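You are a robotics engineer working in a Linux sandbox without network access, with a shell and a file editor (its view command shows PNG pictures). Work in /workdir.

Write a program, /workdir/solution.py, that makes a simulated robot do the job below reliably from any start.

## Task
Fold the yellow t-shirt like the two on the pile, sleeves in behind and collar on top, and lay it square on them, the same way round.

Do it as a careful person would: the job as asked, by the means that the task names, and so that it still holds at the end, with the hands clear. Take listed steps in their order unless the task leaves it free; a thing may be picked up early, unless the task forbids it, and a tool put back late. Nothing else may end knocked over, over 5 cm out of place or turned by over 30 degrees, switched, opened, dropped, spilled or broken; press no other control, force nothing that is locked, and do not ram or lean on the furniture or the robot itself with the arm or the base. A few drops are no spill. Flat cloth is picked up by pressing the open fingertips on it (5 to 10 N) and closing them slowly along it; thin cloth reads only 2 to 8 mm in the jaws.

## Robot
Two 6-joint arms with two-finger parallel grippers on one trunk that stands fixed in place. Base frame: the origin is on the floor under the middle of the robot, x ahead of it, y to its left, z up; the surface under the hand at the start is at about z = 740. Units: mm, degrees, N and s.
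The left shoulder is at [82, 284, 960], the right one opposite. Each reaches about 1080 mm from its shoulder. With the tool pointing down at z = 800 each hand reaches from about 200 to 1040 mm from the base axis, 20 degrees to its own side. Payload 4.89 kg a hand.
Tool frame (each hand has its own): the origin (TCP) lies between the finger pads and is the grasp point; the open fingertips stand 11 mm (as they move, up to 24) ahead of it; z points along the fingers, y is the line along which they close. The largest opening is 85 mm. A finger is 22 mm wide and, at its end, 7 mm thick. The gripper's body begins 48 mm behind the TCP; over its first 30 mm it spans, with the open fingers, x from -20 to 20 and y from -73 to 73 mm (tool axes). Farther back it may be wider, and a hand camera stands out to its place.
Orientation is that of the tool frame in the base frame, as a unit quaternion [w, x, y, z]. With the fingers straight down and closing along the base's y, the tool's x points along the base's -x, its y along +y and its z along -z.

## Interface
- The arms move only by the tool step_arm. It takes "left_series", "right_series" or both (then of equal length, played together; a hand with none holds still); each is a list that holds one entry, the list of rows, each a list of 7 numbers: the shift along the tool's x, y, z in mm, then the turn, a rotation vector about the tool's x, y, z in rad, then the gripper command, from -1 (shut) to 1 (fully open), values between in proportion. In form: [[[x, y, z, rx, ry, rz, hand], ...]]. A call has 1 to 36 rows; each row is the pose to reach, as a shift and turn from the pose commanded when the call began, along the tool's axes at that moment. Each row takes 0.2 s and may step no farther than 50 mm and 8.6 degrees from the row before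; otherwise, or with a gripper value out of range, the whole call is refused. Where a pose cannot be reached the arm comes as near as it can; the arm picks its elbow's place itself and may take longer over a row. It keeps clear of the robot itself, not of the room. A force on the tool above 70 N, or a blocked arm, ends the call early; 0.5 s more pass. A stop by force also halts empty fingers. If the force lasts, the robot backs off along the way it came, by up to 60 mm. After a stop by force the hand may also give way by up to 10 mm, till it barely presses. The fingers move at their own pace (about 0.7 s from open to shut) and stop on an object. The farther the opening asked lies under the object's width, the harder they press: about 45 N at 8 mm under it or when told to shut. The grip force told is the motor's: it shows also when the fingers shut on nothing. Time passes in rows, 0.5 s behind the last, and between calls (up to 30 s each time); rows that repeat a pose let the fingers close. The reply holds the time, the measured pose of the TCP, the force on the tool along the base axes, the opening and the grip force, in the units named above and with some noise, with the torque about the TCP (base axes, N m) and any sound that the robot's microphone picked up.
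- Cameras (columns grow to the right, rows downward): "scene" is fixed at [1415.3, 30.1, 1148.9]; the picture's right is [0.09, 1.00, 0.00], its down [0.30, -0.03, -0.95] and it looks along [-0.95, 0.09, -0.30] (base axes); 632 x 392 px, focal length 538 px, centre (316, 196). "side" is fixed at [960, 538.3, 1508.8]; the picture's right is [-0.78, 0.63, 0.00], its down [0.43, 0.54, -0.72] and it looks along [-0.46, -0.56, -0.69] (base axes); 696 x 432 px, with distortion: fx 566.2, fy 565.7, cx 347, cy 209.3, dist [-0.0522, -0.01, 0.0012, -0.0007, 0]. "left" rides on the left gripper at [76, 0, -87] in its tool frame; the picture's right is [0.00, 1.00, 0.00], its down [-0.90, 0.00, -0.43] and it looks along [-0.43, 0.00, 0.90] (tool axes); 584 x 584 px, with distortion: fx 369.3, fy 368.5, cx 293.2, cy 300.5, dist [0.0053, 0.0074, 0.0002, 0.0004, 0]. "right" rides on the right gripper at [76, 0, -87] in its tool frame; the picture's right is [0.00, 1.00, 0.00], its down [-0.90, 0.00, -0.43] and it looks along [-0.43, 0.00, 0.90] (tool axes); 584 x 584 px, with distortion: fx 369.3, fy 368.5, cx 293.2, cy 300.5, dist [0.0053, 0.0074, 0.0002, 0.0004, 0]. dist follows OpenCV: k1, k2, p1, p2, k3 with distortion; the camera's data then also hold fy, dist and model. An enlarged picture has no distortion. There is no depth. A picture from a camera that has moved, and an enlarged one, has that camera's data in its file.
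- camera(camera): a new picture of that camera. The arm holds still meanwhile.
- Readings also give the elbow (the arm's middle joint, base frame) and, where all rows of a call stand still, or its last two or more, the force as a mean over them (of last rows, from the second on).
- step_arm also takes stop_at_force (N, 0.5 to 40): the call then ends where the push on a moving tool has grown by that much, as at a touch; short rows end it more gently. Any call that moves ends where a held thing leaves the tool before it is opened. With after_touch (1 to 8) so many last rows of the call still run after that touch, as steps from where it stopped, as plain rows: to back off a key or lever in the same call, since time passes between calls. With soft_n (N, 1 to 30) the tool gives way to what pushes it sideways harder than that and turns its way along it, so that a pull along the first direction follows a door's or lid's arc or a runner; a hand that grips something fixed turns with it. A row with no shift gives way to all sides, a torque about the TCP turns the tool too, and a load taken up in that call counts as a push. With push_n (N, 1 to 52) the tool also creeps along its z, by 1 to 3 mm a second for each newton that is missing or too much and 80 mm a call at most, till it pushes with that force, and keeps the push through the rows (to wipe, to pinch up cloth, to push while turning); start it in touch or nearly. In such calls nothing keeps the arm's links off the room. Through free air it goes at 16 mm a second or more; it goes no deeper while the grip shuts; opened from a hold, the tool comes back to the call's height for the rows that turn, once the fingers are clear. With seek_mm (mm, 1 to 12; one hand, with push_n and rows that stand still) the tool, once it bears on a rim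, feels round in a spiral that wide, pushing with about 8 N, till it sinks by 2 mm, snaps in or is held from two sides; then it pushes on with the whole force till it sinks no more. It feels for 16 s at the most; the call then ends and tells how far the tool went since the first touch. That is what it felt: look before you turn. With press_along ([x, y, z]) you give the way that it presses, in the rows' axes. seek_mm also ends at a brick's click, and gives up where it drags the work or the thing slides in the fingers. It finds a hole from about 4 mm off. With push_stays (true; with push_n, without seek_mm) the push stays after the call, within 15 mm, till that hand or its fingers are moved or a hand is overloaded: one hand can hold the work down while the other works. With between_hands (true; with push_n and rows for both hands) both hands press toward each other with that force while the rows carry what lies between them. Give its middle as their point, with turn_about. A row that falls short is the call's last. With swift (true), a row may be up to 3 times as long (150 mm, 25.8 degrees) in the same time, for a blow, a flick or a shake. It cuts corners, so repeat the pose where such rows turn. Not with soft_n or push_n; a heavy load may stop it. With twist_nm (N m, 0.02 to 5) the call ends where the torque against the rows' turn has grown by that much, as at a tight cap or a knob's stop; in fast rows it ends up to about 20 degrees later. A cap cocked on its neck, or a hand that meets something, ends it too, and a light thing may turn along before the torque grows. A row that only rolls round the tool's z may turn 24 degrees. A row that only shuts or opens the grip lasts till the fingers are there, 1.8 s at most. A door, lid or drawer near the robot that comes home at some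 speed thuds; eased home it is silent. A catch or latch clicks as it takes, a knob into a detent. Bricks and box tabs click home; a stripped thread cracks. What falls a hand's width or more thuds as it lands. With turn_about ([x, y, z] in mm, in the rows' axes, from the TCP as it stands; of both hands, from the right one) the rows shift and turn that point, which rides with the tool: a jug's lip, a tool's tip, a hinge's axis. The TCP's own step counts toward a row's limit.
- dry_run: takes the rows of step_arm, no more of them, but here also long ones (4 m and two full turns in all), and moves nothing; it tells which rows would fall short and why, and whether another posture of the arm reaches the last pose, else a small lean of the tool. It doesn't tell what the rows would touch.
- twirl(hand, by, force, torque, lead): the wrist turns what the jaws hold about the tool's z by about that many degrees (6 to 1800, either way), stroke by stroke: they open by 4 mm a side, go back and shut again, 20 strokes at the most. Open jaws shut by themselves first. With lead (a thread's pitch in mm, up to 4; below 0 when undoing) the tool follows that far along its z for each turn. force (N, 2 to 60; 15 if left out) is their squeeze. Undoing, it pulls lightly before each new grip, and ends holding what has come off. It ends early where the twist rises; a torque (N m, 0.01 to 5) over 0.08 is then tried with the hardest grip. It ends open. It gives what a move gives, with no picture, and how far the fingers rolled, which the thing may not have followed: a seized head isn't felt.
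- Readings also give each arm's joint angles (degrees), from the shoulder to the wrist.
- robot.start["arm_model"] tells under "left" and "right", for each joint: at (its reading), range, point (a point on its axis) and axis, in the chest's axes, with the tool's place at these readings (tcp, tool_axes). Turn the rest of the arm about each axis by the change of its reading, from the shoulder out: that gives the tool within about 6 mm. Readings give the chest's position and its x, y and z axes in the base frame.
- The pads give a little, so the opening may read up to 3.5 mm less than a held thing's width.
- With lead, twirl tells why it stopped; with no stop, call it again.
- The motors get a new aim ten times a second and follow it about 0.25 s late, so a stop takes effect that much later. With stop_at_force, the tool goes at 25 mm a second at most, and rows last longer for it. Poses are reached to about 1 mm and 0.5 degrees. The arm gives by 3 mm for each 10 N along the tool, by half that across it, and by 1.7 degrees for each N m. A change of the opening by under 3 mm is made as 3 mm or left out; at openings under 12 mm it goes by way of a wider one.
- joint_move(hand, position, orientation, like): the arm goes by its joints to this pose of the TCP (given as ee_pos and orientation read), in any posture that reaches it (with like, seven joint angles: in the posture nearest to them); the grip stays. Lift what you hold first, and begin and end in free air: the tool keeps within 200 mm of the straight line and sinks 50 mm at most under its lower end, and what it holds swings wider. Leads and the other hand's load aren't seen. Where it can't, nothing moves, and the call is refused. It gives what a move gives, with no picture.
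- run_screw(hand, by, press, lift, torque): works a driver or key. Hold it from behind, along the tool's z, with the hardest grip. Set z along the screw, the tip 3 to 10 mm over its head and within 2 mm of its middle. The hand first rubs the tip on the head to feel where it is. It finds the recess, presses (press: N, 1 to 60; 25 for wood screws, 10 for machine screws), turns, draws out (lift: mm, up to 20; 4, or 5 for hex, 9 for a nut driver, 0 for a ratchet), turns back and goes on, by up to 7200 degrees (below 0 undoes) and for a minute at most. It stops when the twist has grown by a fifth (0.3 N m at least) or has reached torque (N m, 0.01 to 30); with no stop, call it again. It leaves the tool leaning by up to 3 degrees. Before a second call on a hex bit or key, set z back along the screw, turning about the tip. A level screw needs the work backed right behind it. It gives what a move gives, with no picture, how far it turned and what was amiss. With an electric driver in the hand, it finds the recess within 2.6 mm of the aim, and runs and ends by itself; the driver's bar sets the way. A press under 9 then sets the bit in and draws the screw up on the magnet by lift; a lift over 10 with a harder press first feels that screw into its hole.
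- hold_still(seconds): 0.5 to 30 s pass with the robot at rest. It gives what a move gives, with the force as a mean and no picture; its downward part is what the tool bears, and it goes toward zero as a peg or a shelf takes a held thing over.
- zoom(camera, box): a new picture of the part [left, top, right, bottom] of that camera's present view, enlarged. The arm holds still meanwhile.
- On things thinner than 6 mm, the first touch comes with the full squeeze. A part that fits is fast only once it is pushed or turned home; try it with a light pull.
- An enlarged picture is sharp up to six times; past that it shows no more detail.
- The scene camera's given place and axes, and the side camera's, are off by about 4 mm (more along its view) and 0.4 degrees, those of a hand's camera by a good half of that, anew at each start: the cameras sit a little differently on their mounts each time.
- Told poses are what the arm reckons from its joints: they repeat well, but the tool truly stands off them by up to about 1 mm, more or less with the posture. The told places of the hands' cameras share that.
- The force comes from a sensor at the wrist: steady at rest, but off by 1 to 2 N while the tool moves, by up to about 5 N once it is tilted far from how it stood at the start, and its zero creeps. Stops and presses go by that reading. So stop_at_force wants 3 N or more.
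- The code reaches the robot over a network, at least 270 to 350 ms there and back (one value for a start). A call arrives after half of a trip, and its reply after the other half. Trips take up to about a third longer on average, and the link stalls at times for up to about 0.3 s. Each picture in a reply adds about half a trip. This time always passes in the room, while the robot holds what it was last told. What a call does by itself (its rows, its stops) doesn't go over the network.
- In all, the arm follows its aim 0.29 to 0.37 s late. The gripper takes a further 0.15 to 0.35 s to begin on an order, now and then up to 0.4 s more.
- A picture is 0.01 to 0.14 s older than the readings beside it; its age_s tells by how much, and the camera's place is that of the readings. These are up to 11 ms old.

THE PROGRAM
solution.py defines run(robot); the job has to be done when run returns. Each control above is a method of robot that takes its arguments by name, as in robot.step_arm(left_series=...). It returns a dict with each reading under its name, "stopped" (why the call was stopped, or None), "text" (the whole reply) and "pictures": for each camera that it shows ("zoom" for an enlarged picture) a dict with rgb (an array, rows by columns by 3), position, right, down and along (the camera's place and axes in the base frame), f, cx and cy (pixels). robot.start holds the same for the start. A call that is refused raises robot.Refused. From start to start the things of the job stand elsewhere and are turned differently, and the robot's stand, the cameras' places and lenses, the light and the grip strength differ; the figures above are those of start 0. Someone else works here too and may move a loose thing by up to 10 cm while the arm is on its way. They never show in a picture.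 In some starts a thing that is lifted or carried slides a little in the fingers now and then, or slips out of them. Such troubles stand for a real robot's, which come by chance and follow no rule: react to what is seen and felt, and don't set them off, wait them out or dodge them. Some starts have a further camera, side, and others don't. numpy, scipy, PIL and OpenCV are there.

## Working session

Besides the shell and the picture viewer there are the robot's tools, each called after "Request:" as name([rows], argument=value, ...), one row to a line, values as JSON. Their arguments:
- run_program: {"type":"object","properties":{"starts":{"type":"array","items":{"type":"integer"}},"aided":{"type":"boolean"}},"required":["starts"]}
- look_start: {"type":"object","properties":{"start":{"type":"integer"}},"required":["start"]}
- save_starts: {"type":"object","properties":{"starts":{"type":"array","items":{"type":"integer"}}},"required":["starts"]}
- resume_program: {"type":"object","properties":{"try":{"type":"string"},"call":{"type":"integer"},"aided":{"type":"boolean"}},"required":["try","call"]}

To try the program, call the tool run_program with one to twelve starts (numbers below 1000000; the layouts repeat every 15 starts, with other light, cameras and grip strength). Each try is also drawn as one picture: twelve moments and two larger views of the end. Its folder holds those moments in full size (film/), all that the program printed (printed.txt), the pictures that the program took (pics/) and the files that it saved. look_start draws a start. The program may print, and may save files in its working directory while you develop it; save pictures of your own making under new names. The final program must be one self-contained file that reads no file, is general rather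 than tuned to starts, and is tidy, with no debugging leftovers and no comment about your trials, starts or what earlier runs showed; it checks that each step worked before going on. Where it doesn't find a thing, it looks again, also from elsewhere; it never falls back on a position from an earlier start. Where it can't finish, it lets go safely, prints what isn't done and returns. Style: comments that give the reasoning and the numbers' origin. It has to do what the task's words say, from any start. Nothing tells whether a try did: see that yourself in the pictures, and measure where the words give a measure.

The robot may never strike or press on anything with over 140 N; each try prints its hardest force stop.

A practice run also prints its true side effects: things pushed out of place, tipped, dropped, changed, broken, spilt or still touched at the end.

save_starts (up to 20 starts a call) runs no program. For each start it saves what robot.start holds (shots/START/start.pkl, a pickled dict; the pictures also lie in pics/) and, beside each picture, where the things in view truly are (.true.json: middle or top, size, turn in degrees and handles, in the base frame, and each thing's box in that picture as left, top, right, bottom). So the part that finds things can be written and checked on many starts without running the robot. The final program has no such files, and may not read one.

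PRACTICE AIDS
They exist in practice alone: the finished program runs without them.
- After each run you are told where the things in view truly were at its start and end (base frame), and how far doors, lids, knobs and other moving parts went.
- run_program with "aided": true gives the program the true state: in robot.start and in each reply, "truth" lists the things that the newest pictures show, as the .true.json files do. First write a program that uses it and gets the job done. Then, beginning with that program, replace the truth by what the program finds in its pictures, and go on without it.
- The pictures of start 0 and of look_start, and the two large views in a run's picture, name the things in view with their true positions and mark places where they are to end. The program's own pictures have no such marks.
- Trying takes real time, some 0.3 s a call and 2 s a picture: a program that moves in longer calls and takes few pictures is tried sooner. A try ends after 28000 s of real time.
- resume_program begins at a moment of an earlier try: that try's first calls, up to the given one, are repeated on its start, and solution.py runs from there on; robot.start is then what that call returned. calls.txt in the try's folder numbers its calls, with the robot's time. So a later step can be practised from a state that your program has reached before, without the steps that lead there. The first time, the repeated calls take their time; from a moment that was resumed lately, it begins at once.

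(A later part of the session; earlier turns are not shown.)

Request:
run_program(starts=[16,31,33,34,38,39,42,32,37,28,30,41], aided=true)

```text
start 16: the program ran to its end; ended at 576 s after 193 calls; force stops 0; side effects: child tee is still touched; picture: runs/017_start16/film.png
truly, at the start (base frame, mm): yellow t-shirt middle [752.0, -403.0, 762.0], its own corners (two of the hem, then the upper outer ends) [[714.0, -393.0, 742.0], [701.0, -413.0, 741.0], [755.0, -494.0, 741.0], [654.0, -307.0, 743.0]], the middle of its top edge [755.0, -353.0, 742.0], 27% lying open; folded red t-shirt middle [778.0, -673.0, 771.0], turned -74.0 degrees
truly, at the end (base frame, mm): yellow t-shirt middle [553.0, -576.0, 750.0], its own corners (two of the hem, then the upper outer ends) [[652.0, -458.0, 761.0], [508.0, -373.0, 742.0], [339.0, -646.0, 749.0], [579.0, -704.0, 742.0]], the middle of its top edge [580.0, -741.0, 742.0], 62% lying open; folded blue t-shirt middle [784.0, -664.0, 750.0], turned -76.0 degrees; folded red t-shirt middle [788.0, -665.0, 771.0], turned -78.0 degrees
Not neat yet: its edges are off the pile's

start 31: the program ran to its end; ended at 566 s after 175 calls; force stops 0; side effects: child tee is still touched; picture: runs/017_start31/film.png
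truly, at the start (base frame, mm): yellow t-shirt middle [752.0, -403.0, 762.0], its own corners (two of the hem, then the upper outer ends) [[714.0, -393.0, 742.0], [701.0, -413.0, 741.0], [755.0, -494.0, 741.0], [654.0, -307.0, 743.0]], the middle of its top edge [755.0, -353.0, 742.0], 27% lying open
truly, at the end (base frame, mm): yellow t-shirt middle [253.0, -538.0, 1023.0], its own corners (two of the hem, then the upper outer ends) [[288.0, -313.0, 1049.0], [247.0, -483.0, 920.0], [280.0, -645.0, 1069.0], [264.0, -469.0, 825.0]], the middle of its top edge [285.0, -616.0, 1003.0], 17% lying open

start 33: the program ran to its end; ended at 441 s after 158 calls; force stops 0; side effects: none; picture: runs/017_start33/film.png
truly, at the start (base frame, mm): yellow t-shirt middle [844.0, -177.0, 762.0], its own corners (two of the hem, then the upper outer ends) [[804.0, -176.0, 742.0], [796.0, -198.0, 741.0], [867.0, -265.0, 741.0], [727.0, -105.0, 743.0]], the middle of its top edge [836.0, -127.0, 741.0], 27% lying open; folded red t-shirt middle [880.0, -485.0, 771.0], turned -69.0 degrees; folded blue t-shirt middle [888.0, -476.0, 750.0], turned -72.0 degrees
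truly, at the end (base frame, mm): yellow t-shirt middle [872.0, -500.0, 795.0], its own corners (two of the hem, then the upper outer ends) [[937.0, -410.0, 794.0], [968.0, -518.0, 791.0], [880.0, -546.0, 789.0], [862.0, -419.0, 789.0]], the middle of its top edge [976.0, -463.0, 783.0], 29% lying open; folded red t-shirt middle [880.0, -485.0, 771.0], turned -70.0 degrees; folded blue t-shirt middle [887.0, -480.0, 750.0], turned -71.0 degrees
The yellow t-shirt lies folded on the pile.

start 34: the program ran to its end; ended at 562 s after 214 calls; force stops 0; side effects: none; picture: runs/017_start34/film.png
truly, at the start (base frame, mm): yellow t-shirt middle [794.0, -222.0, 762.0], its own corners (two of the hem, then the upper outer ends) [[755.0, -216.0, 742.0], [744.0, -237.0, 741.0], [807.0, -311.0, 741.0], [686.0, -137.0, 742.0]], the middle of its top edge [791.0, -171.0, 741.0], 28% lying open; folded red t-shirt middle [828.0, -521.0, 771.0], turned -88.0 degrees; folded blue t-shirt middle [839.0, -516.0, 750.0], turned -90.0 degrees
truly, at the end (base frame, mm): yellow t-shirt middle [456.0, -488.0, 762.0], its own corners (two of the hem, then the upper outer ends) [[412.0, -475.0, 742.0], [484.0, -613.0, 761.0], [402.0, -496.0, 741.0], [416.0, -288.0, 744.0]], the middle of its top edge [473.0, -415.0, 742.0], 29% lying open
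Not neat yet: it is not the size of the others

start 38: the program ran to its end; ended at 577 s after 216 calls; force stops 0; side effects: child tee is still touched; picture: runs/017_start38/film.png
truly, at the start (base frame, mm): yellow t-shirt middle [842.0, -170.0, 762.0], its own corners (two of the hem, then the upper outer ends) [[802.0, -172.0, 742.0], [796.0, -195.0, 741.0], [871.0, -256.0, 741.0], [721.0, -106.0, 743.0]], the middle of its top edge [830.0, -121.0, 741.0], 27% lying open; folded red t-shirt middle [807.0, -482.0, 771.0], turned -105.0 degrees; folded blue t-shirt middle [817.0, -482.0, 750.0], turned -107.0 degrees
truly, at the end (base frame, mm): yellow t-shirt middle [403.0, -364.0, 756.0], its own corners (two of the hem, then the upper outer ends) [[373.0, -429.0, 742.0], [430.0, -625.0, 753.0], [423.0, -418.0, 743.0], [479.0, -168.0, 746.0]], the middle of its top edge [350.0, -224.0, 742.0], 41% lying open; folded red t-shirt middle [802.0, -479.0, 771.0], turned -109.0 degrees; folded blue t-shirt middle [809.0, -480.0, 750.0], turned -110.0 degrees
Not neat yet: it lies askew

start 39: the program ran to its end; ended at 321 s after 122 calls; force stops 0; side effects: none; picture: runs/017_start39/film.png
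truly, at the start (base frame, mm): yellow t-shirt middle [836.0, -206.0, 762.0], its own corners (two of the hem, then the upper outer ends) [[797.0, -200.0, 742.0], [786.0, -221.0, 742.0], [847.0, -297.0, 741.0], [731.0, -119.0, 743.0]], the middle of its top edge [835.0, -156.0, 741.0], 27% lying open
truly, at the end (base frame, mm): yellow t-shirt middle [886.0, -511.0, 793.0], its own corners (two of the hem, then the upper outer ends) [[957.0, -461.0, 794.0], [980.0, -533.0, 788.0], [917.0, -487.0, 801.0], [879.0, -461.0, 790.0]], the middle of its top edge [999.0, -483.0, 783.0], 30% lying open; folded red t-shirt middle [899.0, -497.0, 771.0], turned -78.0 degrees; folded blue t-shirt middle [909.0, -488.0, 750.0], turned -79.0 degrees
The yellow t-shirt lies folded on the pile.

start 42: the program ran to its end; ended at 560 s after 224 calls; force stops 0; side effects: tee pile was pushed out of place; picture: runs/017_start42/film.png
truly, at the start (base frame, mm): yellow t-shirt middle [759.0, -105.0, 762.0], its own corners (two of the hem, then the upper outer ends) [[720.0, -97.0, 742.0], [708.0, -118.0, 742.0], [766.0, -196.0, 741.0], [658.0, -13.0, 743.0]], the middle of its top edge [760.0, -55.0, 741.0], 27% lying open; folded red t-shirt middle [807.0, -430.0, 771.0], turned -114.0 degrees; folded blue t-shirt middle [817.0, -425.0, 750.0], turned -116.0 degrees
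truly, at the end (base frame, mm): yellow t-shirt middle [503.0, -309.0, 753.0], its own corners (two of the hem, then the upper outer ends) [[413.0, -352.0, 752.0], [486.0, -407.0, 762.0], [541.0, -357.0, 758.0], [446.0, -300.0, 758.0]], the middle of its top edge [412.0, -390.0, 742.0], 30% lying open; folded red t-shirt middle [880.0, -253.0, 771.0], turned -111.0 degrees; folded blue t-shirt middle [888.0, -251.0, 750.0], turned -112.0 degrees
Not neat yet: the hands can't carry the shirt to the pile

start 32: the program ran to its end; ended at 323 s after 125 calls; force stops 0; side effects: none; picture: runs/017_start32/film.png
truly, at the start (base frame, mm): yellow t-shirt middle [703.0, -82.0, 762.0], its own corners (two of the hem, then the upper outer ends) [[664.0, -74.0, 742.0], [652.0, -94.0, 741.0], [710.0, -173.0, 741.0], [601.0, 9.0, 743.0]], the middle of its top edge [704.0, -32.0, 741.0], 27% lying open; folded red t-shirt middle [740.0, -361.0, 771.0], turned -90.0 degrees; folded blue t-shirt middle [750.0, -358.0, 750.0], turned -92.0 degrees
truly, at the end (base frame, mm): yellow t-shirt middle [734.0, -366.0, 794.0], its own corners (two of the hem, then the upper outer ends) [[831.0, -296.0, 793.0], [816.0, -423.0, 796.0], [735.0, -359.0, 807.0], [749.0, -395.0, 787.0]], the middle of its top edge [842.0, -373.0, 783.0], 28% lying open; folded red t-shirt middle [748.0, -360.0, 771.0], turned -91.0 degrees; folded blue t-shirt middle [755.0, -359.0, 750.0], turned -92.0 degrees
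The yellow t-shirt lies folded on the pile.

start 37: the program ran to its end; ended at 564 s after 203 calls; force stops 1, the hardest at 70 N; side effects: none; picture: runs/017_start37/film.png
truly, at the start (base frame, mm): yellow t-shirt middle [733.0, 359.0, 762.0], its own corners (two of the hem, then the upper outer ends) [[696.0, 372.0, 742.0], [682.0, 352.0, 741.0], [731.0, 268.0, 741.0], [647.0, 466.0, 734.0]], the middle of its top edge [739.0, 409.0, 741.0], 27% lying open; folded red t-shirt middle [784.0, 62.0, 771.0], turned -79.0 degrees; folded blue t-shirt middle [795.0, 74.0, 750.0], turned -82.0 degrees
truly, at the end (base frame, mm): yellow t-shirt middle [535.0, -156.0, 745.0], its own corners (two of the hem, then the upper outer ends) [[268.0, -91.0, 743.0], [517.0, 116.0, 749.0], [715.0, -115.0, 741.0], [451.0, -322.0, 741.0]], the middle of its top edge [660.0, -310.0, 742.0], 92% lying open; folded red t-shirt middle [784.0, 62.0, 771.0], turned -79.0 degrees; folded blue t-shirt middle [795.0, 74.0, 750.0], turned -82.0 degrees

start 28: the program ran to its end; ended at 562 s after 225 calls; force stops 2, the hardest at 70 N; side effects: child tee is still touched; picture: runs/017_start28/film.png
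truly, at the start (base frame, mm): yellow t-shirt middle [696.0, 330.0, 762.0], its own corners (two of the hem, then the upper outer ends) [[660.0, 346.0, 742.0], [645.0, 328.0, 742.0], [685.0, 240.0, 741.0], [615.0, 440.0, 743.0]], the middle of its top edge [708.0, 379.0, 741.0], 27% lying open; folded red t-shirt middle [749.0, 60.0, 771.0], turned -64.0 degrees; folded blue t-shirt middle [756.0, 65.0, 750.0], turned -67.0 degrees
truly, at the end (base frame, mm): yellow t-shirt middle [638.0, -9.0, 1056.0], its own corners (two of the hem, then the upper outer ends) [[592.0, -144.0, 923.0], [644.0, -190.0, 1085.0], [673.0, -60.0, 1040.0], [673.0, 82.0, 992.0]], the middle of its top edge [640.0, 171.0, 1095.0], 20% lying open; folded red t-shirt middle [749.0, 60.0, 771.0], turned -64.0 degrees; folded blue t-shirt middle [756.0, 65.0, 750.0], turned -67.0 degrees
Not neat yet: forced

start 30: the program ran to its end; ended at 563 s after 209 calls; force stops 2, the hardest at 70 N; side effects: child tee is still touched; picture: runs/017_start30/film.png
truly, at the start (base frame, mm): yellow t-shirt middle [801.0, 66.0, 762.0], its own corners (two of the hem, then the upper outer ends) [[767.0, 85.0, 742.0], [749.0, 69.0, 742.0], [782.0, -23.0, 741.0], [730.0, 183.0, 743.0]], the middle of its top edge [817.0, 114.0, 741.0], 27% lying open; folded red t-shirt middle [839.0, -186.0, 771.0], turned -93.0 degrees
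truly, at the end (base frame, mm): yellow t-shirt middle [570.0, -58.0, 748.0], its own corners (two of the hem, then the upper outer ends) [[647.0, 127.0, 776.0], [727.0, 59.0, 775.0], [568.0, -177.0, 772.0], [493.0, -91.0, 768.0]], the middle of its top edge [429.0, -190.0, 742.0], 51% lying open; folded blue t-shirt middle [849.0, -187.0, 750.0], turned -96.0 degrees; folded red t-shirt middle [838.0, -187.0, 771.0], turned -93.0 degrees
Not neat yet: forced

start 41: the program ran to its end; ended at 565 s after 218 calls; force stops 0; side effects: child tee is still touched; picture: runs/017_start41/film.png
truly, at the start (base frame, mm): yellow t-shirt middle [736.0, 29.0, 766.0], its own corners (two of the hem, then the upper outer ends) [[699.0, 38.0, 742.0], [688.0, 17.0, 742.0], [753.0, -56.0, 741.0], [631.0, 106.0, 741.0]], the middle of its top edge [735.0, 83.0, 741.0], 24% lying open; folded red t-shirt middle [746.0, -256.0, 771.0], turned -82.0 degrees; folded blue t-shirt middle [757.0, -245.0, 750.0], turned -84.0 degrees
truly, at the end (base frame, mm): yellow t-shirt middle [444.0, -96.0, 746.0], its own corners (two of the hem, then the upper outer ends) [[540.0, 136.0, 747.0], [638.0, 6.0, 754.0], [387.0, -220.0, 755.0], [237.0, -23.0, 753.0]], the middle of its top edge [321.0, -247.0, 742.0], 73% lying open; folded blue t-shirt middle [757.0, -245.0, 750.0], turned -84.0 degrees; folded red t-shirt middle [746.0, -256.0, 771.0], turned -82.0 degrees
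Not neat yet: forced
```

```bash
cd /workdir; for s in 16 31 33 34 38 39; do echo == $s; grep -v "^pull\|^t=\|^pic\|^start\|^see_pile\|^snap" runs/017_start$s/log.txt | cut -c1-150 | head -48; done
```

```text
== 16
survey [775.5, -673.2] 16.2 179.4 218.8 781.4 739.3
plan_lay 20 [775.5, -673.2] ([630.0, -580.0], -10, (0, 0))
is_flat False 1.4 302.5 98.9 286.0
plan_lay 20 [775.5, -673.2] None
plan_lay 20 [811.4, -797.8] None
plan_lay 10 [775.2, -672.9] None
plan_lay 10 [813.3, -798.0] None
plan_lay 0 [775.7, -673.5] None
plan_lay 0 [813.7, -798.1] None
plan_lay 20 [775.8, -673.7] ([830.0, -370.0], 20, (0, 0))
is_flat True 0.6 309.7 141.2 425.0
open_out [853.7, -372.0] -164.7 309.7
fold ['right'] [np.float64(0.0)]
fold ['right'] [np.float64(0.0)]
fold ['right'] [np.float64(0.0)]
fold ['right'] [np.float64(0.0)]
fold_sides [645.5, -436.6] -165.0 202.0 426.5
hem corners [[85.0, -11.0], [-90.0, -5.0]] 426.3
fold_hem [567.9, -453.9] -166.1 209.0 250.2 ((0.6, 7), 15)
push right [134.0, 40.0] [[16.0, 0.0], [16.0, 0.0], [14.0, 0.0]]
push right [-86.0, 326.0] [[-12.0, 0.0], [-6.0, -0.0], [16.0, -0.0]]
see_stack [807.9, -314.1] 20.4 TRUE corners [[64, -162], [-150, -180], [-92, 98], [97, 65]] neck [-1.0, 87.0] top 46.0 pile [811.0, -313.0] -71.0
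stack (1, 0)
push right [-146.0, -54.0] [[-2.0, -0.0], [4.0, -0.0], [16.0, 0.0]]
see_stack [662.0, -368.4] 20.4 TRUE corners [[76, -158], [-148, -165], [-93, 94], [98, 60]] neck [-2.0, 83.0] top 46.0 pile [656.0, -363.0] -71.0
push right [119.0, -311.0] [[16.0, -0.0], [16.0, -0.0], [16.0, -0.0]]
see_stack [775.6, -673.6] 21.7 TRUE corners [[95, -149], [-106, -204], [-130, 60], [47, 77]] neck [-61.0, 86.0] top 30.0 pile [776.0, -668.0] -81.0
return_pile
see_stack [775.6, -673.6] 21.7 TRUE corners [[95, -149], [-106, -204], [-130, 60], [47, 77]] neck [-61.0, 86.0] top 30.0 pile [776.0, -668.0] -81.0
flaws [3.22, 4.02, 0.52, 2.45, 1.15, 0.75, 1.8]
fault (np.float64(4.0156957174573416), "its edges are off the pile's") [-120.2, 128.2, -214.3, 94.1] 2.1 182.0 297.0 TRUE corners [[95, -149], [-106, 
is_flat False 2.1 323.0 62.7 187.0
see_stack [775.6, -673.6] 21.7 TRUE corners [[95, -149], [-106, -204], [-130, 60], [47, 77]] neck [-61.0, 86.0] top 30.0 pile [776.0, -668.0] -81.0
drag
plan_lay 20 [773.2, -668.4] None
plan_lay 10 [773.2, -668.4] None
plan_lay 0 [773.2, -668.4] None
plan_lay 20 [773.2, -668.4] ([640.0, -570.0], -5, (0, 0))
plan_lay 20 [773.2, -668.4] None
plan_lay 10 [773.2, -668.4] None
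plan_lay 0 [773.2, -668.4] None
plan_lay 20 [773.2, -668.4] ([640.0, -570.0], -5, (0, 180))
time up
== 31
survey [775.6, -675.2] 16.7 179.3 218.7 781.3 739.5
plan_lay 20 [775.6, -675.2] ([620.0, -580.0], -10, (0, 0))
is_flat False 1.7 314.7 105.2 294.0
plan_lay 20 [775.6, -675.2] None
plan_lay 20 [813.8, -800.0] None
plan_lay 10 [775.8, -675.6] None
plan_lay 10 [813.1, -799.9] None
plan_lay 0 [775.7, -675.4] None
plan_lay 0 [813.0, -799.8] None
plan_lay 20 [775.6, -675.3] None
plan_lay 20 [813.4, -800.0] None
plan_lay 10 [775.7, -675.6] None
plan_lay 10 [811.4, -800.0] None
plan_lay 0 [775.3, -675.1] None
plan_lay 0 [810.7, -799.8] None
plan_lay 20 [775.3, -674.8] ([630.0, -590.0], -10, (0, 0))
plan_lay 20 [775.3, -674.8] None
plan_lay 10 [775.3, -674.8] None
plan_lay 0 [775.3, -674.8] None
plan_lay 20 [775.3, -674.8] None
plan_lay 10 [775.3, -674.8] None
plan_lay 0 [775.3, -674.8] None
plan_lay 20 [775.3, -674.8] None
plan_lay 10 [775.3, -674.8] None
plan_lay 0 [775.3, -674.8] None
drag
plan_lay 20 [775.2, -676.0] None
plan_lay 10 [775.2, -676.0] None
plan_lay 0 [775.2, -676.0] None
plan_lay 20 [775.2, -676.0] ([620.0, -580.0], -10, (0, 0))
MISHAP an arm fell short
plan_lay 20 [775.2, -676.0] None
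plan_lay 10 [775.2, -676.0] None
plan_lay 0 [775.2, -676.0] None
plan_lay 20 [775.2, -676.0] None
plan_lay 10 [775.2, -676.0] None
plan_lay 0 [775.2, -676.0] None
plan_lay 20 [775.2, -676.0] ([620.0, -580.0], -10, (0, 0))
plan_lay 20 [775.2, -676.0] None
plan_lay 10 [775.2, -676.0] None
plan_lay 0 [775.2, -676.0] None
plan_lay 20 [775.2, -676.0] None
plan_lay 10 [775.2, -676.0] None
plan_lay 0 [775.2, -676.0] None
plan_lay 20 [775.2, -676.0] None
plan_lay 10 [775.2, -676.0] None
plan_lay 0 [775.2, -676.0] None
drag
== 33
survey [875.3, -487.6] 21.9 178.8 218.0 780.5 739.4
plan_lay 20 [875.3, -487.6] ([330.0, -400.0], 180, (0, 0))
MISHAP stopped in row 17 (left hand): the held thing left the tool; the commanded pose is now the measured one
MISHAP a pinch missed the cloth
plan_lay 20 [875.3, -487.6] ([330.0, -400.0], 180, (0, 0))
plan_lay 20 [875.3, -487.6] None
plan_lay 10 [875.3, -487.6] None
plan_lay 0 [875.3, -487.6] None
plan_lay 20 [875.3, -487.6] None
plan_lay 10 [875.3, -487.6] None
plan_lay 0 [875.3, -487.6] None
plan_lay 20 [875.3, -487.6] None
plan_lay 10 [875.3, -487.6] ([330.0, -400.0], 180, (0, 0))
is_flat False 1.6 301.6 93.2 264.0
plan_lay 20 [875.3, -487.6] ([760.0, -200.0], 40, (0, 0))
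is_flat True 0.6 315.2 139.0 419.0
open_out [772.2, -187.0] -140.0 315.2
fold ['right'] [np.float64(0.0)]
fold ['right'] [np.float64(0.0)]
fold ['right', 'left'] [np.float64(0.0), np.float64(0.0)]
fold_sides [610.3, -324.8] -139.9 198.0 438.3
hem corners [[83.0, 0.0], [-84.0, 5.0]] 437.1
fold_hem [536.7, -383.1] -141.1 195.5 237.1 ((0.2, 7), 15)
push right [19.0, 7.0] [[16.0, 0.0], [16.0, 0.0], [16.0, 0.0]]
push right [-84.0, 245.0] [[6.0, -0.0], [12.0, -0.0], [16.0, -0.0]]
see_stack [796.1, -247.5] 24.5 TRUE corners [[100, -101], [-96, -114], [-85, 92], [87, 100]] neck [0.0, 98.0] top 39.0 pile [800.0, -246.0] -66.0
stack (1, 7)
push right [79.0, -240.0] [[16.0, -0.0], [16.0, -0.0], [16.0, -0.0]]
see_stack [875.1, -487.4] 24.5 TRUE corners [[89, -101], [-108, -113], [-97, 92], [75, 101]] neck [-12.0, 98.0] top 36.0 pile [880.0, -485.0] -70.0
return_pile
see_stack [879.4, -496.0] 20.5 TRUE corners [[89, -101], [-108, -113], [-97, 92], [75, 101]] neck [-12.0, 98.0] top 36.0 pile [880.0, -485.0] -70.0
flaws [0.56, 0.39, 0.36, 0.0, 0.55, 0.65, 0.5]
fault (np.float64(0.6499428239660137), 'it is not square') [-103.7, 98.1, -117.3, 115.8] 20.5 191.0 232.6 TRUE corners [[89, -101], [-108, -113], [-97
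== 34
survey [825.0, -521.5] 3.2 179.7 217.8 780.8 739.5
plan_lay 20 [825.0, -521.5] ([330.0, -410.0], 180, (0, 180))
is_flat False 1.3 311.4 96.4 276.0
plan_lay 20 [825.0, -521.5] ([730.0, -230.0], 40, (0, 0))
is_flat True 0.3 316.8 144.9 420.0
open_out [736.9, -217.6] -141.4 316.8
fold ['right'] [np.float64(0.0)]
fold ['right'] [np.float64(0.0)]
fold ['right', 'left'] [np.float64(0.0), np.float64(0.0)]
fold_sides [568.6, -352.8] -142.4 188.0 434.7
hem corners [[78.0, -2.0], [-77.0, -3.0]] 434.4
fold_hem [515.7, -386.5] -145.3 192.5 252.5 ((0.2, 7), 50)
push right [-20.0, 339.0] [[16.0, -0.0], [16.0, -0.0], [16.0, -0.0]]
see_stack [802.6, -191.2] 5.1 TRUE corners [[60, -152], [-122, -207], [-56, 124], [93, 95]] neck [-5.0, 112.0] top 24.0 pile [806.0, -191.0] -85.0
stack (1, 7)
push right [29.0, -330.0] [[16.0, -0.0], [16.0, -0.0], [16.0, -0.0]]
see_stack [832.0, -521.6] 5.1 TRUE corners [[-93, -219], [-105, 97], [73, 96], [78, -153]] neck [-26.0, 110.0] top 23.0 pile [837.0, -520.0] -96.0
return_pile
see_stack [830.6, -531.0] -12.8 TRUE corners [[-93, -219], [-105, 97], [73, 96], [78, -153]] neck [-26.0, 110.0] top 23.0 pile [837.0, -520.0] -96.0
flaws [3.85, 3.38, 0.33, 0.82, 2.25, 0.7, 0.66]
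fault (np.float64(3.84764983573079), 'it is not the size of the others') [-112.9, 95.2, -197.9, 125.2] -6.2 183.0 313.6 TRUE corners [[-93, -219], [-1
see_stack [830.6, -531.0] -12.8 TRUE corners [[-93, -219], [-105, 97], [73, 96], [78, -153]] neck [-26.0, 110.0] top 23.0 pile [837.0, -520.0] -96.0
drag
plan_lay 20 [833.6, -520.9] ([330.0, -410.0], 180, (0, 180))
MISHAP a pose is out of reach
plan_lay 20 [833.6, -520.9] ([330.0, -410.0], 180, (0, 180))
MISHAP a pose is out of reach
plan_lay 20 [833.6, -520.9] ([330.0, -410.0], 180, (0, 180))
MISHAP a pose is out of reach
time up
== 38
survey [806.8, -482.0] -14.0 177.8 216.3 780.1 738.8
plan_lay 20 [806.8, -482.0] ([330.0, -410.0], 180, (0, 180))
is_flat False 1.5 310.5 98.5 282.0
plan_lay 20 [806.8, -482.0] ([690.0, -170.0], 45, (0, 0))
is_flat True 0.6 316.8 142.0 418.0
open_out [701.7, -156.9] -134.1 316.8
fold ['right'] [np.float64(0.0)]
fold ['right'] [np.float64(0.0)]
fold ['right', 'left'] [np.float64(0.0), np.float64(0.0)]
fold_sides [556.8, -314.2] -133.3 187.0 436.0
hem corners [[83.0, 0.0], [-82.0, -6.0]] 436.0
fold_hem [533.8, -325.7] -134.4 188.0 243.9 ((0.2, 7), 85)
push right [73.0, 291.0] [[16.0, -0.0], [16.0, -0.0], [16.0, -0.0]]
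push right [-72.0, 25.0] [[-16.0, -6.0], [-12.0, -0.0], [4.0, -0.0]]
see_stack [798.0, -173.9] -9.0 TRUE corners [[-71, -119], [-75, 91], [86, 106], [105, -107]] neck [16.0, 90.0] top 35.0 pile [799.0, -175.0] -99.0
stack (1, 7)
push right [8.0, -308.0] [[16.0, -0.0], [16.0, -0.0], [16.0, -0.0]]
see_stack [806.4, -481.8] -9.0 TRUE corners [[-86, -117], [-89, 94], [73, 109], [91, -104]] neck [3.0, 93.0] top 34.0 pile [772.0, -473.0] -106.0
push right [34.0, 2.0] [[16.0, 0.0], [16.0, 0.0], [16.0, 0.0]]
see_stack [805.8, -484.3] -15.5 TRUE corners [[-84, -115], [-88, 97], [74, 110], [91, -102]] neck [4.0, 94.0] top 34.0 pile [802.0, -480.0] -109.0
return_pile
see_stack [802.0, -492.4] -18.4 TRUE corners [[-84, -115], [-88, 97], [74, 110], [91, -102]] neck [4.0, 94.0] top 34.0 pile [802.0, -480.0] -109.0
flaws [0.82, 0.49, 0.3, 0.83, 0.2, 0.51, 0.04]
fault (np.float64(0.8278785430488966), 'it lies askew') [-101.6, 105.7, -118.9, 115.5] -25.0 189.5 225.5 TRUE corners [[-84, -115], [-88, 97], [74, 11
see_stack [802.0, -492.4] -18.4 TRUE corners [[-84, -115], [-88, 97], [74, 110], [91, -102]] neck [4.0, 94.0] top 34.0 pile [802.0, -480.0] -109.0
drag
plan_lay 20 [801.1, -479.2] ([330.0, -410.0], 180, (0, 180))
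plan_lay 20 [801.1, -479.2] ([330.0, -410.0], 180, (0, 180))
plan_lay 20 [801.1, -479.2] ([330.0, -410.0], 180, (0, 180))
MISHAP a pose is out of reach
plan_lay 20 [801.1, -479.2] ([330.0, -410.0], 180, (0, 180))
time up
== 39
survey [893.3, -499.1] 14.0 177.6 216.9 780.0 738.9
plan_lay 20 [893.3, -499.1] ([350.0, -410.0], 180, (0, 180))
is_flat False 1.2 308.2 95.5 276.0
plan_lay 20 [893.3, -499.1] ([750.0, -230.0], 40, (0, 0))
is_flat True 0.7 315.7 143.0 418.0
open_out [759.4, -222.4] -137.3 315.7
fold ['right'] [np.float64(0.0)]
fold ['right'] [np.float64(0.0)]
fold ['right', 'left'] [np.float64(0.0), np.float64(0.0)]
fold_sides [607.0, -369.7] -137.4 191.0 435.0
hem corners [[78.0, -3.0], [-79.0, 0.0]] 434.5
fold_hem [564.2, -410.6] -137.4 188.5 249.2 ((0.2, 7), 50)
push right [-72.0, 291.0] [[6.0, -0.0], [12.0, -0.0], [16.0, -0.0]]
see_stack [819.3, -217.0] 17.0 TRUE corners [[101, -119], [-90, -117], [-86, 95], [80, 97]] neck [6.0, 99.0] top 34.0 pile [820.0, -216.0] -74.0
stack (1, 14)
push right [85.0, -279.0] [[16.0, -0.0], [16.0, -0.0], [16.0, -0.0]]
see_stack [904.7, -495.7] 17.0 TRUE corners [[84, -119], [-106, -116], [-101, 96], [67, 97]] neck [-7.0, 101.0] top 34.0 pile [899.0, -497.0] -78.0
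return_pile
see_stack [902.0, -510.7] 14.0 TRUE corners [[84, -119], [-106, -116], [-101, 96], [67, 97]] neck [-7.0, 101.0] top 34.0 pile [899.0, -497.0] -78.0
flaws [0.34, 0.32, 0.23, 0.21, 0.1, 0.41, 0.02]
fault (np.float64(0.4088068138400261), 'it is not square') [-93.8, 101.2, -119.6, 112.3] 12.3 191.5 230.1 TRUE corners [[84, -119], [-106, -116], [-10
```

```bash
cd /workdir; for s in 42 32 37 28 30 41; do echo == $s; grep -v "^pull\|^t=\|^pic\|^start\|^see_pile\|^snap\|^plan_lay.*None\|^fold \[" runs/017_start$s/log.txt | cut -c1-135 | head -40; done; cat my/d17.py
```

```text
== 42
survey [803.7, -429.8] -23.2 180.9 219.1 781.2 739.6
plan_lay 20 [803.7, -429.8] ([320.0, -350.0], 180, (0, 0))
is_flat False 1.5 315.6 96.5 271.0
plan_lay 20 [803.7, -429.8] ([670.0, -120.0], 45, (0, 0))
is_flat True 0.4 323.1 143.8 421.0
open_out [680.9, -111.8] -131.9 323.1
fold_sides [540.6, -273.8] -129.7 199.0 440.8
hem corners [[86.0, 3.0], [-82.0, -4.0]] 440.4
fold_hem [541.5, -263.8] -130.3 208.0 253.2 ((0.6, 7), 120)
MISHAP the hands can't carry the shirt to the pile
plan_lay 20 [804.0, -429.8] ([320.0, -350.0], 180, (0, 0))
plan_lay 20 [804.0, -429.8] ([320.0, -350.0], 180, (0, 0))
plan_lay 20 [804.0, -429.8] ([320.0, -350.0], 180, (0, 0))
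is_flat False 1.2 304.4 127.2 401.0
plan_lay 20 [804.0, -429.8] ([670.0, -120.0], 45, (0, 180))
is_flat True 0.4 319.1 142.8 426.0
open_out [683.3, -115.4] -133.0 319.1
fold_sides [535.9, -276.3] -132.3 196.0 437.5
hem corners [[86.0, 0.0], [-84.0, -2.0]] 436.8
fold_hem [492.5, -321.3] -132.4 190.5 238.4 ((0.2, 7), 50)
push right [78.0, 184.0] [[16.0, -0.0], [16.0, -0.0], [16.0, -0.0]]
time up
== 32
survey [737.2, -361.4] 1.1 179.4 218.2 781.0 739.4
plan_lay 20 [737.2, -361.4] ([310.0, -290.0], 170, (0, 0))
is_flat False 1.5 312.3 97.7 277.0
plan_lay 20 [737.2, -361.4] ([620.0, -80.0], 40, (0, 0))
is_flat True 0.4 316.0 142.6 416.0
open_out [633.0, -69.1] -138.9 316.0
fold_sides [474.3, -207.8] -137.6 196.0 442.4
hem corners [[84.0, -7.0], [-81.0, -5.0]] 437.2
fold_hem [457.8, -227.1] -138.1 194.0 240.2 ((0.2, 7), 85)
push right [40.0, 1.0] [[16.0, 0.0], [16.0, 0.0], [16.0, 0.0]]
push right [10.0, 137.0] [[16.0, -0.0], [16.0, -0.0], [16.0, -0.0]]
see_stack [770.6, -227.7] 3.2 TRUE corners [[97, -104], [-90, -117], [-89, 84], [87, 90]] neck [-4.0, 96.0] top 36.0 pile [774.0, -228.
stack (1, 7)
push right [-32.0, -133.0] [[16.0, -0.0], [16.0, -0.0], [16.0, -0.0]]
see_stack [738.7, -360.5] 3.2 TRUE corners [[-97, -118], [-97, 82], [80, 89], [90, -107]] neck [-11.0, 94.0] top 35.0 pile [748.0, -360
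return_pile
see_stack [742.6, -366.2] -1.3 TRUE corners [[-97, -118], [-97, 82], [80, 89], [90, -107]] neck [-11.0, 94.0] top 35.0 pile [748.0, -36
flaws [0.43, 0.26, 0.14, 0.22, 0.25, 0.5, 0.09]
fault (np.float64(0.4971036993777594), 'it is not square') [-98.5, 100.7, -115.3, 114.1] -3.0 196.0 226.0 TRUE corners [[-97, -118], [-
== 37
survey [778.8, 61.7] 12.6 179.1 219.6 781.0 739.5
plan_lay 20 [778.8, 61.7] ([290.0, 0.0], 180, (180, 0))
plan_lay 20 [778.8, 61.7] ([290.0, 0.0], 180, (0, 0))
plan_lay 20 [778.8, 61.7] ([290.0, 0.0], 180, (0, 0))
MISHAP stopped in row 30 (left hand): the force on the tool passed its limit at 70 N (the readings are from after the stop); the comman
is_flat False 1.1 310.2 107.3 309.0
plan_lay 20 [778.8, 61.7] ([610.0, -240.0], -45, (0, 0))
is_flat True 0.3 320.4 138.1 413.0
plan_lay 20 [778.8, 61.7] ([400.0, -10.0], 130, (0, 0))
is_flat True 0.3 316.9 139.5 419.0
plan_lay 20 [778.8, 61.7] ([400.0, -10.0], 130, (0, 0))
is_flat False 0.7 320.9 136.9 420.0
plan_lay 20 [778.8, 61.7] ([400.0, -10.0], 130, (0, 0))
is_flat True 0.4 320.9 138.2 419.0
plan_lay 20 [778.8, 61.7] ([400.0, -10.0], 130, (0, 0))
is_flat True 0.8 320.1 137.3 418.0
plan_lay 20 [778.8, 61.7] ([400.0, -10.0], 130, (0, 0))
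is_flat True 0.7 321.0 136.8 418.0
plan_lay 20 [778.8, 61.7] ([400.0, -10.0], 130, (0, 0))
is_flat True 0.4 321.1 137.0 417.0
plan_lay 20 [778.8, 61.7] ([400.0, -10.0], 130, (0, 0))
is_flat True 0.4 321.0 137.7 415.0
plan_lay 20 [778.8, 61.7] ([400.0, -10.0], 130, (0, 0))
time up
== 28
survey [749.2, 57.1] 27.7 178.6 218.8 781.6 740.1
plan_lay 20 [749.2, 57.1] ([280.0, -10.0], 180, (0, 0))
is_flat False 1.8 313.1 95.0 271.0
plan_lay 20 [749.2, 57.1] ([630.0, -240.0], -40, (0, 0))
is_flat True 0.7 323.8 142.2 424.0
open_out [644.3, -251.5] 143.6 323.8
fold_sides [469.7, -128.5] 143.9 193.0 438.6
hem corners [[78.0, 5.0], [-73.0, 8.0]] 438.3
fold_hem [409.4, -83.7] 145.3 189.5 246.0 ((1, 0), 15)
see_stack [748.2, 57.8] 26.6 TRUE corners [[78, -115], [-111, -102], [-73, 99], [81, 92]] neck [7.0, 99.0] top 40.0 pile [749.0, 60.0] 
stack (1, 0)
return_pile
see_stack [748.2, 57.8] 26.6 TRUE corners [[78, -115], [-111, -102], [-73, 99], [81, 92]] neck [7.0, 99.0] top 40.0 pile [749.0, 60.0] 
flaws [0.55, 0.79, 0.39, 0.7, 0.4, 0.61, 0.0]
fault (np.float64(0.7948023732618339), "its edges are off the pile's") [-113.7, 87.8, -117.3, 118.0] 32.2 187.0 229.4 TRUE corners [[78
is_flat False 2.3 237.2 48.5 181.0
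see_stack [748.2, 57.8] 26.6 TRUE corners [[78, -115], [-111, -102], [-73, 99], [81, 92]] neck [7.0, 99.0] top 40.0 pile [749.0, 60.0] 
drag
plan_lay 20 [748.0, 57.7] ([280.0, -10.0], 180, (0, 0))
plan_lay 20 [748.0, 57.7] ([280.0, -10.0], 180, (0, 0))
plan_lay 20 [748.0, 57.7] ([280.0, -10.0], 180, (0, 0))
MISHAP stopped in row 31 (left hand): the force on the tool passed its limit at 70 N (the readings are from after the stop); the comman
plan_lay 20 [748.0, 57.7] ([280.0, -10.0], 180, (0, 0))
plan_lay 20 [748.0, 57.7] ([280.0, -10.0], 180, (0, 0))
MISHAP stopped in row 34 (left hand): the force on the tool passed its limit at 70 N (the readings are from after the stop); the comman
time up
== 30
survey [839.4, -190.3] -2.7 179.4 215.6 779.9 738.7
plan_lay 20 [839.4, -190.3] ([360.0, -140.0], 180, (0, 0))
is_flat False 1.6 312.6 96.9 278.0
plan_lay 20 [839.4, -190.3] ([690.0, 90.0], 50, (0, 0))
is_flat True 0.6 317.6 143.7 420.0
open_out [699.3, 98.0] -130.4 317.6
fold_sides [565.3, -68.5] -131.3 184.0 438.4
hem corners [[79.0, -4.0], [-82.0, -4.0]] 438.2
fold_hem [506.3, -130.9] -129.8 181.0 242.4 ((0.6, 7), 15)
see_stack [839.4, -190.5] -2.5 TRUE corners [[-92, -104], [-100, 75], [87, 108], [94, -103]] neck [0.0, 101.0] top 37.0 pile [839.0, -1
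stack (1, 7)
return_pile
see_stack [839.4, -190.5] -2.5 TRUE corners [[-92, -104], [-100, 75], [87, 108], [94, -103]] neck [0.0, 101.0] top 37.0 pile [839.0, -1
flaws [0.32, 0.38, 0.44, 0.22, 0.25, 0.54, 0.0]
fault (np.float64(0.542544217607227), 'it is not square') [-99.1, 97.4, -108.2, 121.9] -4.2 182.5 227.6 TRUE corners [[-92, -104], [-10
see_stack [839.4, -190.5] -2.5 TRUE corners [[-92, -104], [-100, 75], [87, 108], [94, -103]] neck [0.0, 101.0] top 37.0 pile [839.0, -1
drag
plan_lay 20 [839.5, -190.7] ([360.0, -140.0], 180, (0, 0))
is_flat False 2.3 256.7 52.0 203.0
plan_lay 20 [839.5, -190.7] ([330.0, -130.0], 200, (0, 0))
MISHAP stopped in row 24 (right hand): the force on the tool passed its limit at 70 N (the readings are from after the stop); the comma
is_flat False 2.3 270.3 58.3 234.0
plan_lay 20 [839.5, -190.7] ([330.0, -130.0], 200, (0, 0))
MISHAP stopped in row 26 (right hand): the force on the tool passed its limit at 70 N (the readings are from after the stop); the comma
plan_lay 20 [839.5, -190.7] ([360.0, -140.0], 180, (0, 0))
is_flat False 2.3 286.0 113.2 404.0
plan_lay 20 [839.5, -190.7] ([690.0, 90.0], 50, (0, 0))
is_flat True 0.7 316.6 132.6 417.0
open_out [701.2, 106.5] -127.8 316.6
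fold_sides [577.5, -60.6] -128.9 190.5 429.9
hem corners [[77.0, -2.0], [-74.0, 1.0]] 430.0
time up
== 41
survey [743.4, -256.9] 9.6 179.9 218.8 781.3 739.5
plan_lay 20 [743.4, -256.9] ([420.0, -10.0], 140, (0, 0))
is_flat False 1.9 312.4 101.6 285.0
plan_lay 20 [743.4, -256.9] ([620.0, 20.0], 40, (0, 0))
is_flat True 0.2 321.3 147.5 423.0
open_out [627.2, 26.1] -139.8 321.3
MISHAP a pinch missed the cloth
fold_sides [467.2, -111.0] -139.9 191.0 441.0
hem corners [[84.0, 0.0], [-82.0, -1.0]] 440.5
fold_hem [402.1, -162.7] -139.6 189.5 235.7 ((0.2, 0), 15)
see_stack [743.5, -257.2] 10.0 TRUE corners [[90, -113], [-97, -102], [-89, 93], [94, 83]] neck [6.0, 94.0] top 37.0 pile [746.0, -256.
stack (1, 7)
return_pile
see_stack [743.5, -257.2] 10.0 TRUE corners [[90, -113], [-97, -102], [-89, 93], [94, 83]] neck [6.0, 94.0] top 37.0 pile [746.0, -256.
flaws [0.32, 0.24, 0.14, 0.06, 0.15, 0.31, 0.08]
fault (np.float64(0.3231773582695757), 'it is not the size of the others') [-94.5, 95.8, -111.3, 108.5] 10.5 186.0 219.9 TRUE corners [
see_stack [743.5, -257.2] 10.0 TRUE corners [[90, -113], [-97, -102], [-89, 93], [94, 83]] neck [6.0, 94.0] top 37.0 pile [746.0, -256.
drag
plan_lay 20 [743.3, -257.4] ([420.0, -10.0], 140, (0, 0))
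plan_lay 20 [743.3, -257.4] ([420.0, -10.0], 140, (0, 0))
plan_lay 20 [743.3, -257.4] ([420.0, -10.0], 140, (0, 0))
is_flat False 0.6 312.8 100.6 294.0
plan_lay 20 [743.3, -257.4] ([620.0, 20.0], 40, (0, 0))
is_flat True 0.5 318.5 142.8 417.0
open_out [624.7, 30.1] -139.7 318.5
time up
"""per start: strip before hem fold, package, result; rectified at same scale"""
exec(open('/workdir/my/off.py').read()); import re,ast
run,starts=sys.argv[1],sys.argv[2].split(','); k=float(sys.argv[3]); cols=int(sys.argv[4]); ims=[]
def rect(p,F,z,v0,v1,W=135,flip=1):
    u,v=np.meshgrid(np.arange(W,-W,-1/k)*flip,np.arange(v1,v0,-1/k)); xy=F.origin+u[...,None]*F.across+v[...,None]*F.axis; c,r=project(p,np.dstack([xy,np.full(u.shape,z)]))
    im=cv2.remap(bgr(p['rgb']),c.astype('f4'),r.astype('f4'),cv2.INTER_CUBIC); g=im.astype('f4'); return np.clip(g+1.2*(g-cv2.GaussianBlur(g,(0,0),6*k))-25,0,255).astype('u1')
for s in starts:
    d=f'/workdir/runs/{run}_start{s}/'; last=None; col={}; pile=None
    for l in open(d+'log.txt'):
        if l.startswith('pic'): last=l.split()[1]
        m=re.match(r'(fold_sides|fold_hem|see_pile|survey) (\[.*?\]) (\S+)',l)
        if m:
            F=Frame(ast.literal_eval(m[2]),way(float(m[3])))
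            if m[1]=='fold_sides': col[0]=rect(load(d+last+'.pkl')[0],F,748.,-235,235)
            elif m[1]=='fold_hem': col[1]=rect(load(d+last+'.pkl')[0],F,755.,-135,135)
            else: pile=F
        if l.startswith('fault'): col[2]=rect(load(d+last+'.pkl')[0],pile,800.,-135,135,flip=-1)
    if len(col)==3:
        im=np.vstack([col[i] for i in range(3)]); text(im,s); ims.append(im)
ims+=[ims[0]*0]*(-len(ims)%cols); cv2.imwrite('/workdir/my/v.png',np.vstack([np.hstack(ims[i:i+cols]) for i in range(0,len(ims),cols)]))
```

```bash
cd /workdir; rm -f my/v.png; python my/d17.py 017 16,33,34,38,39,32,28,30,41 0.8 9
```

```text
(no output)
```

View /workdir/my/v.png

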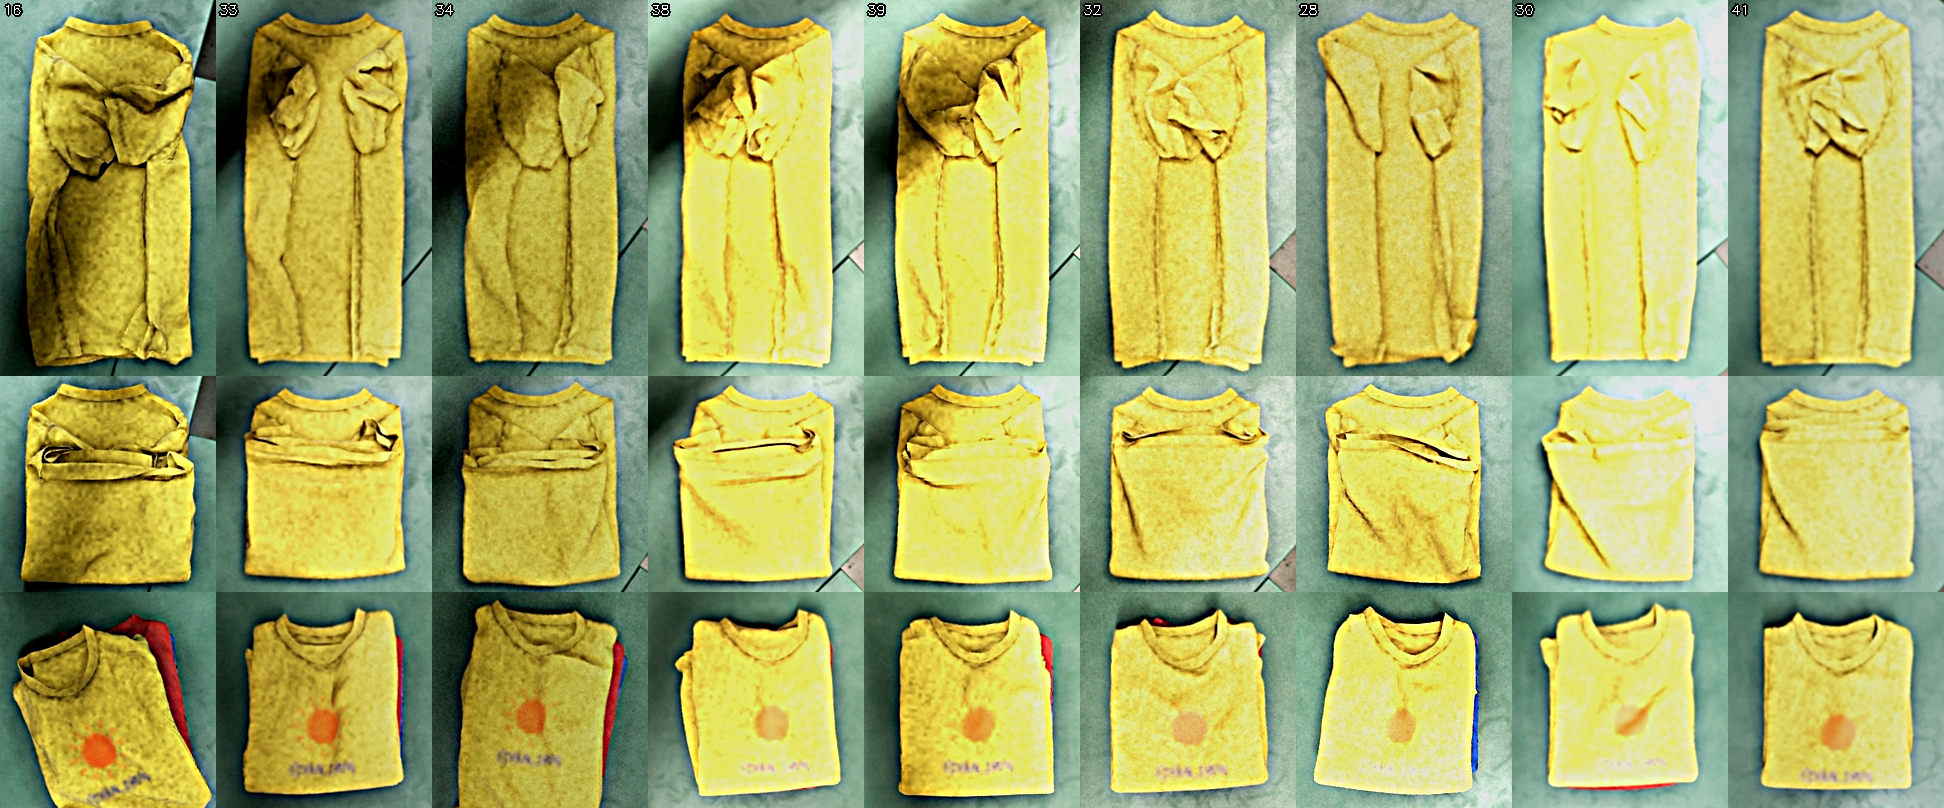

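```bash
cd /workdir; grep -B22 -A3 -m1 "a pose is out" runs/017_start34/log.txt | cut -c1-210; echo; grep -B8 -m1 "a pose is out" runs/017_start38/log.txt | cut -c1-210; cat my/pk.py | head -30 | cut -c1-200
```

```text
see_pile [833.6, -520.9] -4.8
drag
t=383.0 #139 real=4 | r9 [500, -418, 1256] F=[0.7, -0.4, -0.5] w=85.2 
pic p25_o #141 {'own_corners': [[439.0, -452.0, 785.0], [483.0, -645.0, 754.0], [429.0, -471.0, 779.0], [497.0, -361.0, 741.0]], 'neck': [405.0, -453.0, 755.0], 'top_z': 817.0, 'lies_open': 0.24}
t=387.0 #142 real=3 | r4 [478, -377, 1080] F=[2.3, 0.3, 0.4] w=84.8 
pic p26_o #144 {'own_corners': [[439.0, -452.0, 785.0], [483.0, -645.0, 754.0], [429.0, -471.0, 779.0], [497.0, -361.0, 741.0]], 'neck': [405.0, -453.0, 755.0], 'top_z': 817.0, 'lies_open': 0.24}
t=391.2 #145 real=3 | r6 [478, -650, 1082] F=[-0.1, -0.2, -0.3] w=85.2 
pic p27_o #147 {'own_corners': [[439.0, -452.0, 785.0], [483.0, -645.0, 754.0], [429.0, -471.0, 779.0], [497.0, -361.0, 741.0]], 'neck': [405.0, -453.0, 755.0], 'top_z': 817.0, 'lies_open': 0.24}
plan_lay 20 [833.6, -520.9] ([330.0, -410.0], 180, (0, 180))
t=403.5 #148 real=119 | l30 [472, -387, 767] F=[1.1, 0.4, 10.1] w=3.6 | r30 [484, -641, 770] F=[1.4, -2.2, 17.5] w=9.6 
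t=406.9 #149 real=70 | l11 [680, -291, 1102] F=[-0.6, -0.4, -0.8] w=3.6 | r11 [682, -529, 1104] F=[-0.5, 0.4, -0.5] w=8.4 
pull 237.0 0.0 [-0.8, -0.2, -0.5] [-0.5, 0.5, -0.4]
t=409.6 #151 real=24 | l1 [680, -280, 1104] F=[-1.1, -0.4, -0.8] w=3.6 | r1 [681, -540, 1104] F=[-0.1, 1.3, -0.7] w=8.4 
pull 260.1 0.7 [-0.8, -0.5, -0.9] [-0.3, 1.6, -1.2]
t=412.3 #153 real=17 | l1 [681, -269, 1103] F=[-1.3, 0.0, -0.9] w=3.6 | r1 [680, -550, 1104] F=[-0.2, 1.9, -1.0] w=8.4 
pull 281.5 0.4 [-1.1, -0.1, -0.8] [-0.3, 1.4, -0.9]
t=415.9 #155 real=39 | l1 [681, -259, 1104] F=[-1.1, -0.9, -0.7] w=3.6 | r1 [681, -562, 1104] F=[-0.4, 1.7, -1.0] w=8.4 
pull 303.5 0.8 [-0.9, -0.7, -0.7] [-0.7, 1.6, -1.1]
t=418.6 #157 real=34 | l1 [680, -247, 1104] F=[-0.8, -1.6, -0.6] w=3.6 | r1 [681, -572, 1105] F=[-0.2, 2.9, -1.4] w=8.4 
pull 325.3 1.8 [-1.0, -1.3, -0.5] [-0.2, 3.0, -1.4]
t=421.2 #159 real=37 | l1 [681, -237, 1103] F=[-0.9, -4.1, -0.1] w=3.6 | r1 [680, -583, 1104] F=[-0.4, 4.4, -1.1] w=8.4 
pull 346.1 3.8 [-0.8, -4.1, -0.4] [-0.3, 4.3, -1.6]
MISHAP a pose is out of reach
t=425.1 #161 real=43 | l3 [681, -236, 1112] F=[-0.8, -0.1, -0.5] w=36.4 
t=429.2 #162 real=38 | l12 [419, 219, 1145] F=[-0.5, -0.6, 0.1] w=36.4 | r12 [680, -584, 1104] F=[-0.2, 1.0, -1.8] w=8.4 
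t=435.6 #163 real=93 | r26 [482, -616, 780] F=[0.5, 0.6, 0.7] w=8.0 

t=516.3 #195 real=39 | l16 [678, -292, 1103] F=[1.0, 1.2, -0.4] w=7.1 | r16 [681, -527, 1103] F=[0.4, -3.7, -0.8] w=3.6 
pull 234.0 0.0 [1.3, 1.0, -0.7] [0.3, -3.5, -0.6]
t=519.6 #197 real=14 | l1 [680, -282, 1102] F=[1.4, 0.6, -0.4] w=7.1 | r1 [681, -538, 1103] F=[0.5, -2.8, -1.3] w=3.6 
pull 255.9 0.2 [1.2, 0.9, -0.3] [0.7, -3.1, -1.3]
t=522.8 #199 real=16 | l1 [680, -271, 1104] F=[1.5, 0.6, -0.7] w=2.7 | r1 [680, -549, 1103] F=[0.1, -2.6, -0.4] w=3.6 
pull 278.4 0.8 [1.5, 0.2, -0.9] [-0.4, -2.7, -0.2]
t=525.3 #201 real=9 | l1 [681, -261, 1104] F=[1.0, -1.0, -0.4] w=2.7 | r1 [681, -560, 1103] F=[0.5, -0.6, 0.0] w=3.6 
pull 298.7 2.6 [1.8, -1.1, -0.5] [1.0, -0.4, -0.3]
MISHAP a pose is out of reach
"""sheet of pictures cropped about the yellow blob: pk.py RUN starts regex cols size [last]"""
exec(open('/workdir/my/off.py').read()); import re
run,starts,rx,cols,size=sys.argv[1],sys.argv[2].split(','),sys.argv[3],int(sys.argv[4]),int(sys.argv[5]); ims=[]
for s in starts:
    fs=[f for f in sorted(glob.glob(f'/workdir/runs/{run}_start{s}/p*.pkl')) if re.search(rx,f.split('/')[-1])]
    if len(sys.argv)>6: fs=fs[-int(sys.argv[6]):]
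    for f in fs:
        p,t,d=load(f); rgb=p['rgb']; m=largest(morph(is_yellow(rgb.astype(float))&(p['clear']>0),cv2.MORPH_OPEN,2))
        if m.sum()<50: m[:]=1
        y,x=np.nonzero(m); c=np.array([(x.min()+x.max())/2,(y.min()+y.max())/2]); h=max(np.ptp(x),np.ptp(y))*.5+22
        k=size/(2*h); im=cv2.warpAffine(bgr(rgb),np.array([[k,0,size/2-k*c[0]],[0,k,size/2-k*c[1]]]),(size,size),flags=cv2.INTER_CUBIC); text(im,s+' '+f.split('/')[-1][:-4]); ims.append(im)
ims+=[ims[0]*0]*(-len(ims)%cols); cv2.imwrite('/workdir/my/v.png',np.vstack([np.hstack(ims[i:i+cols]) for i in range(0,len(ims),cols)]))
```

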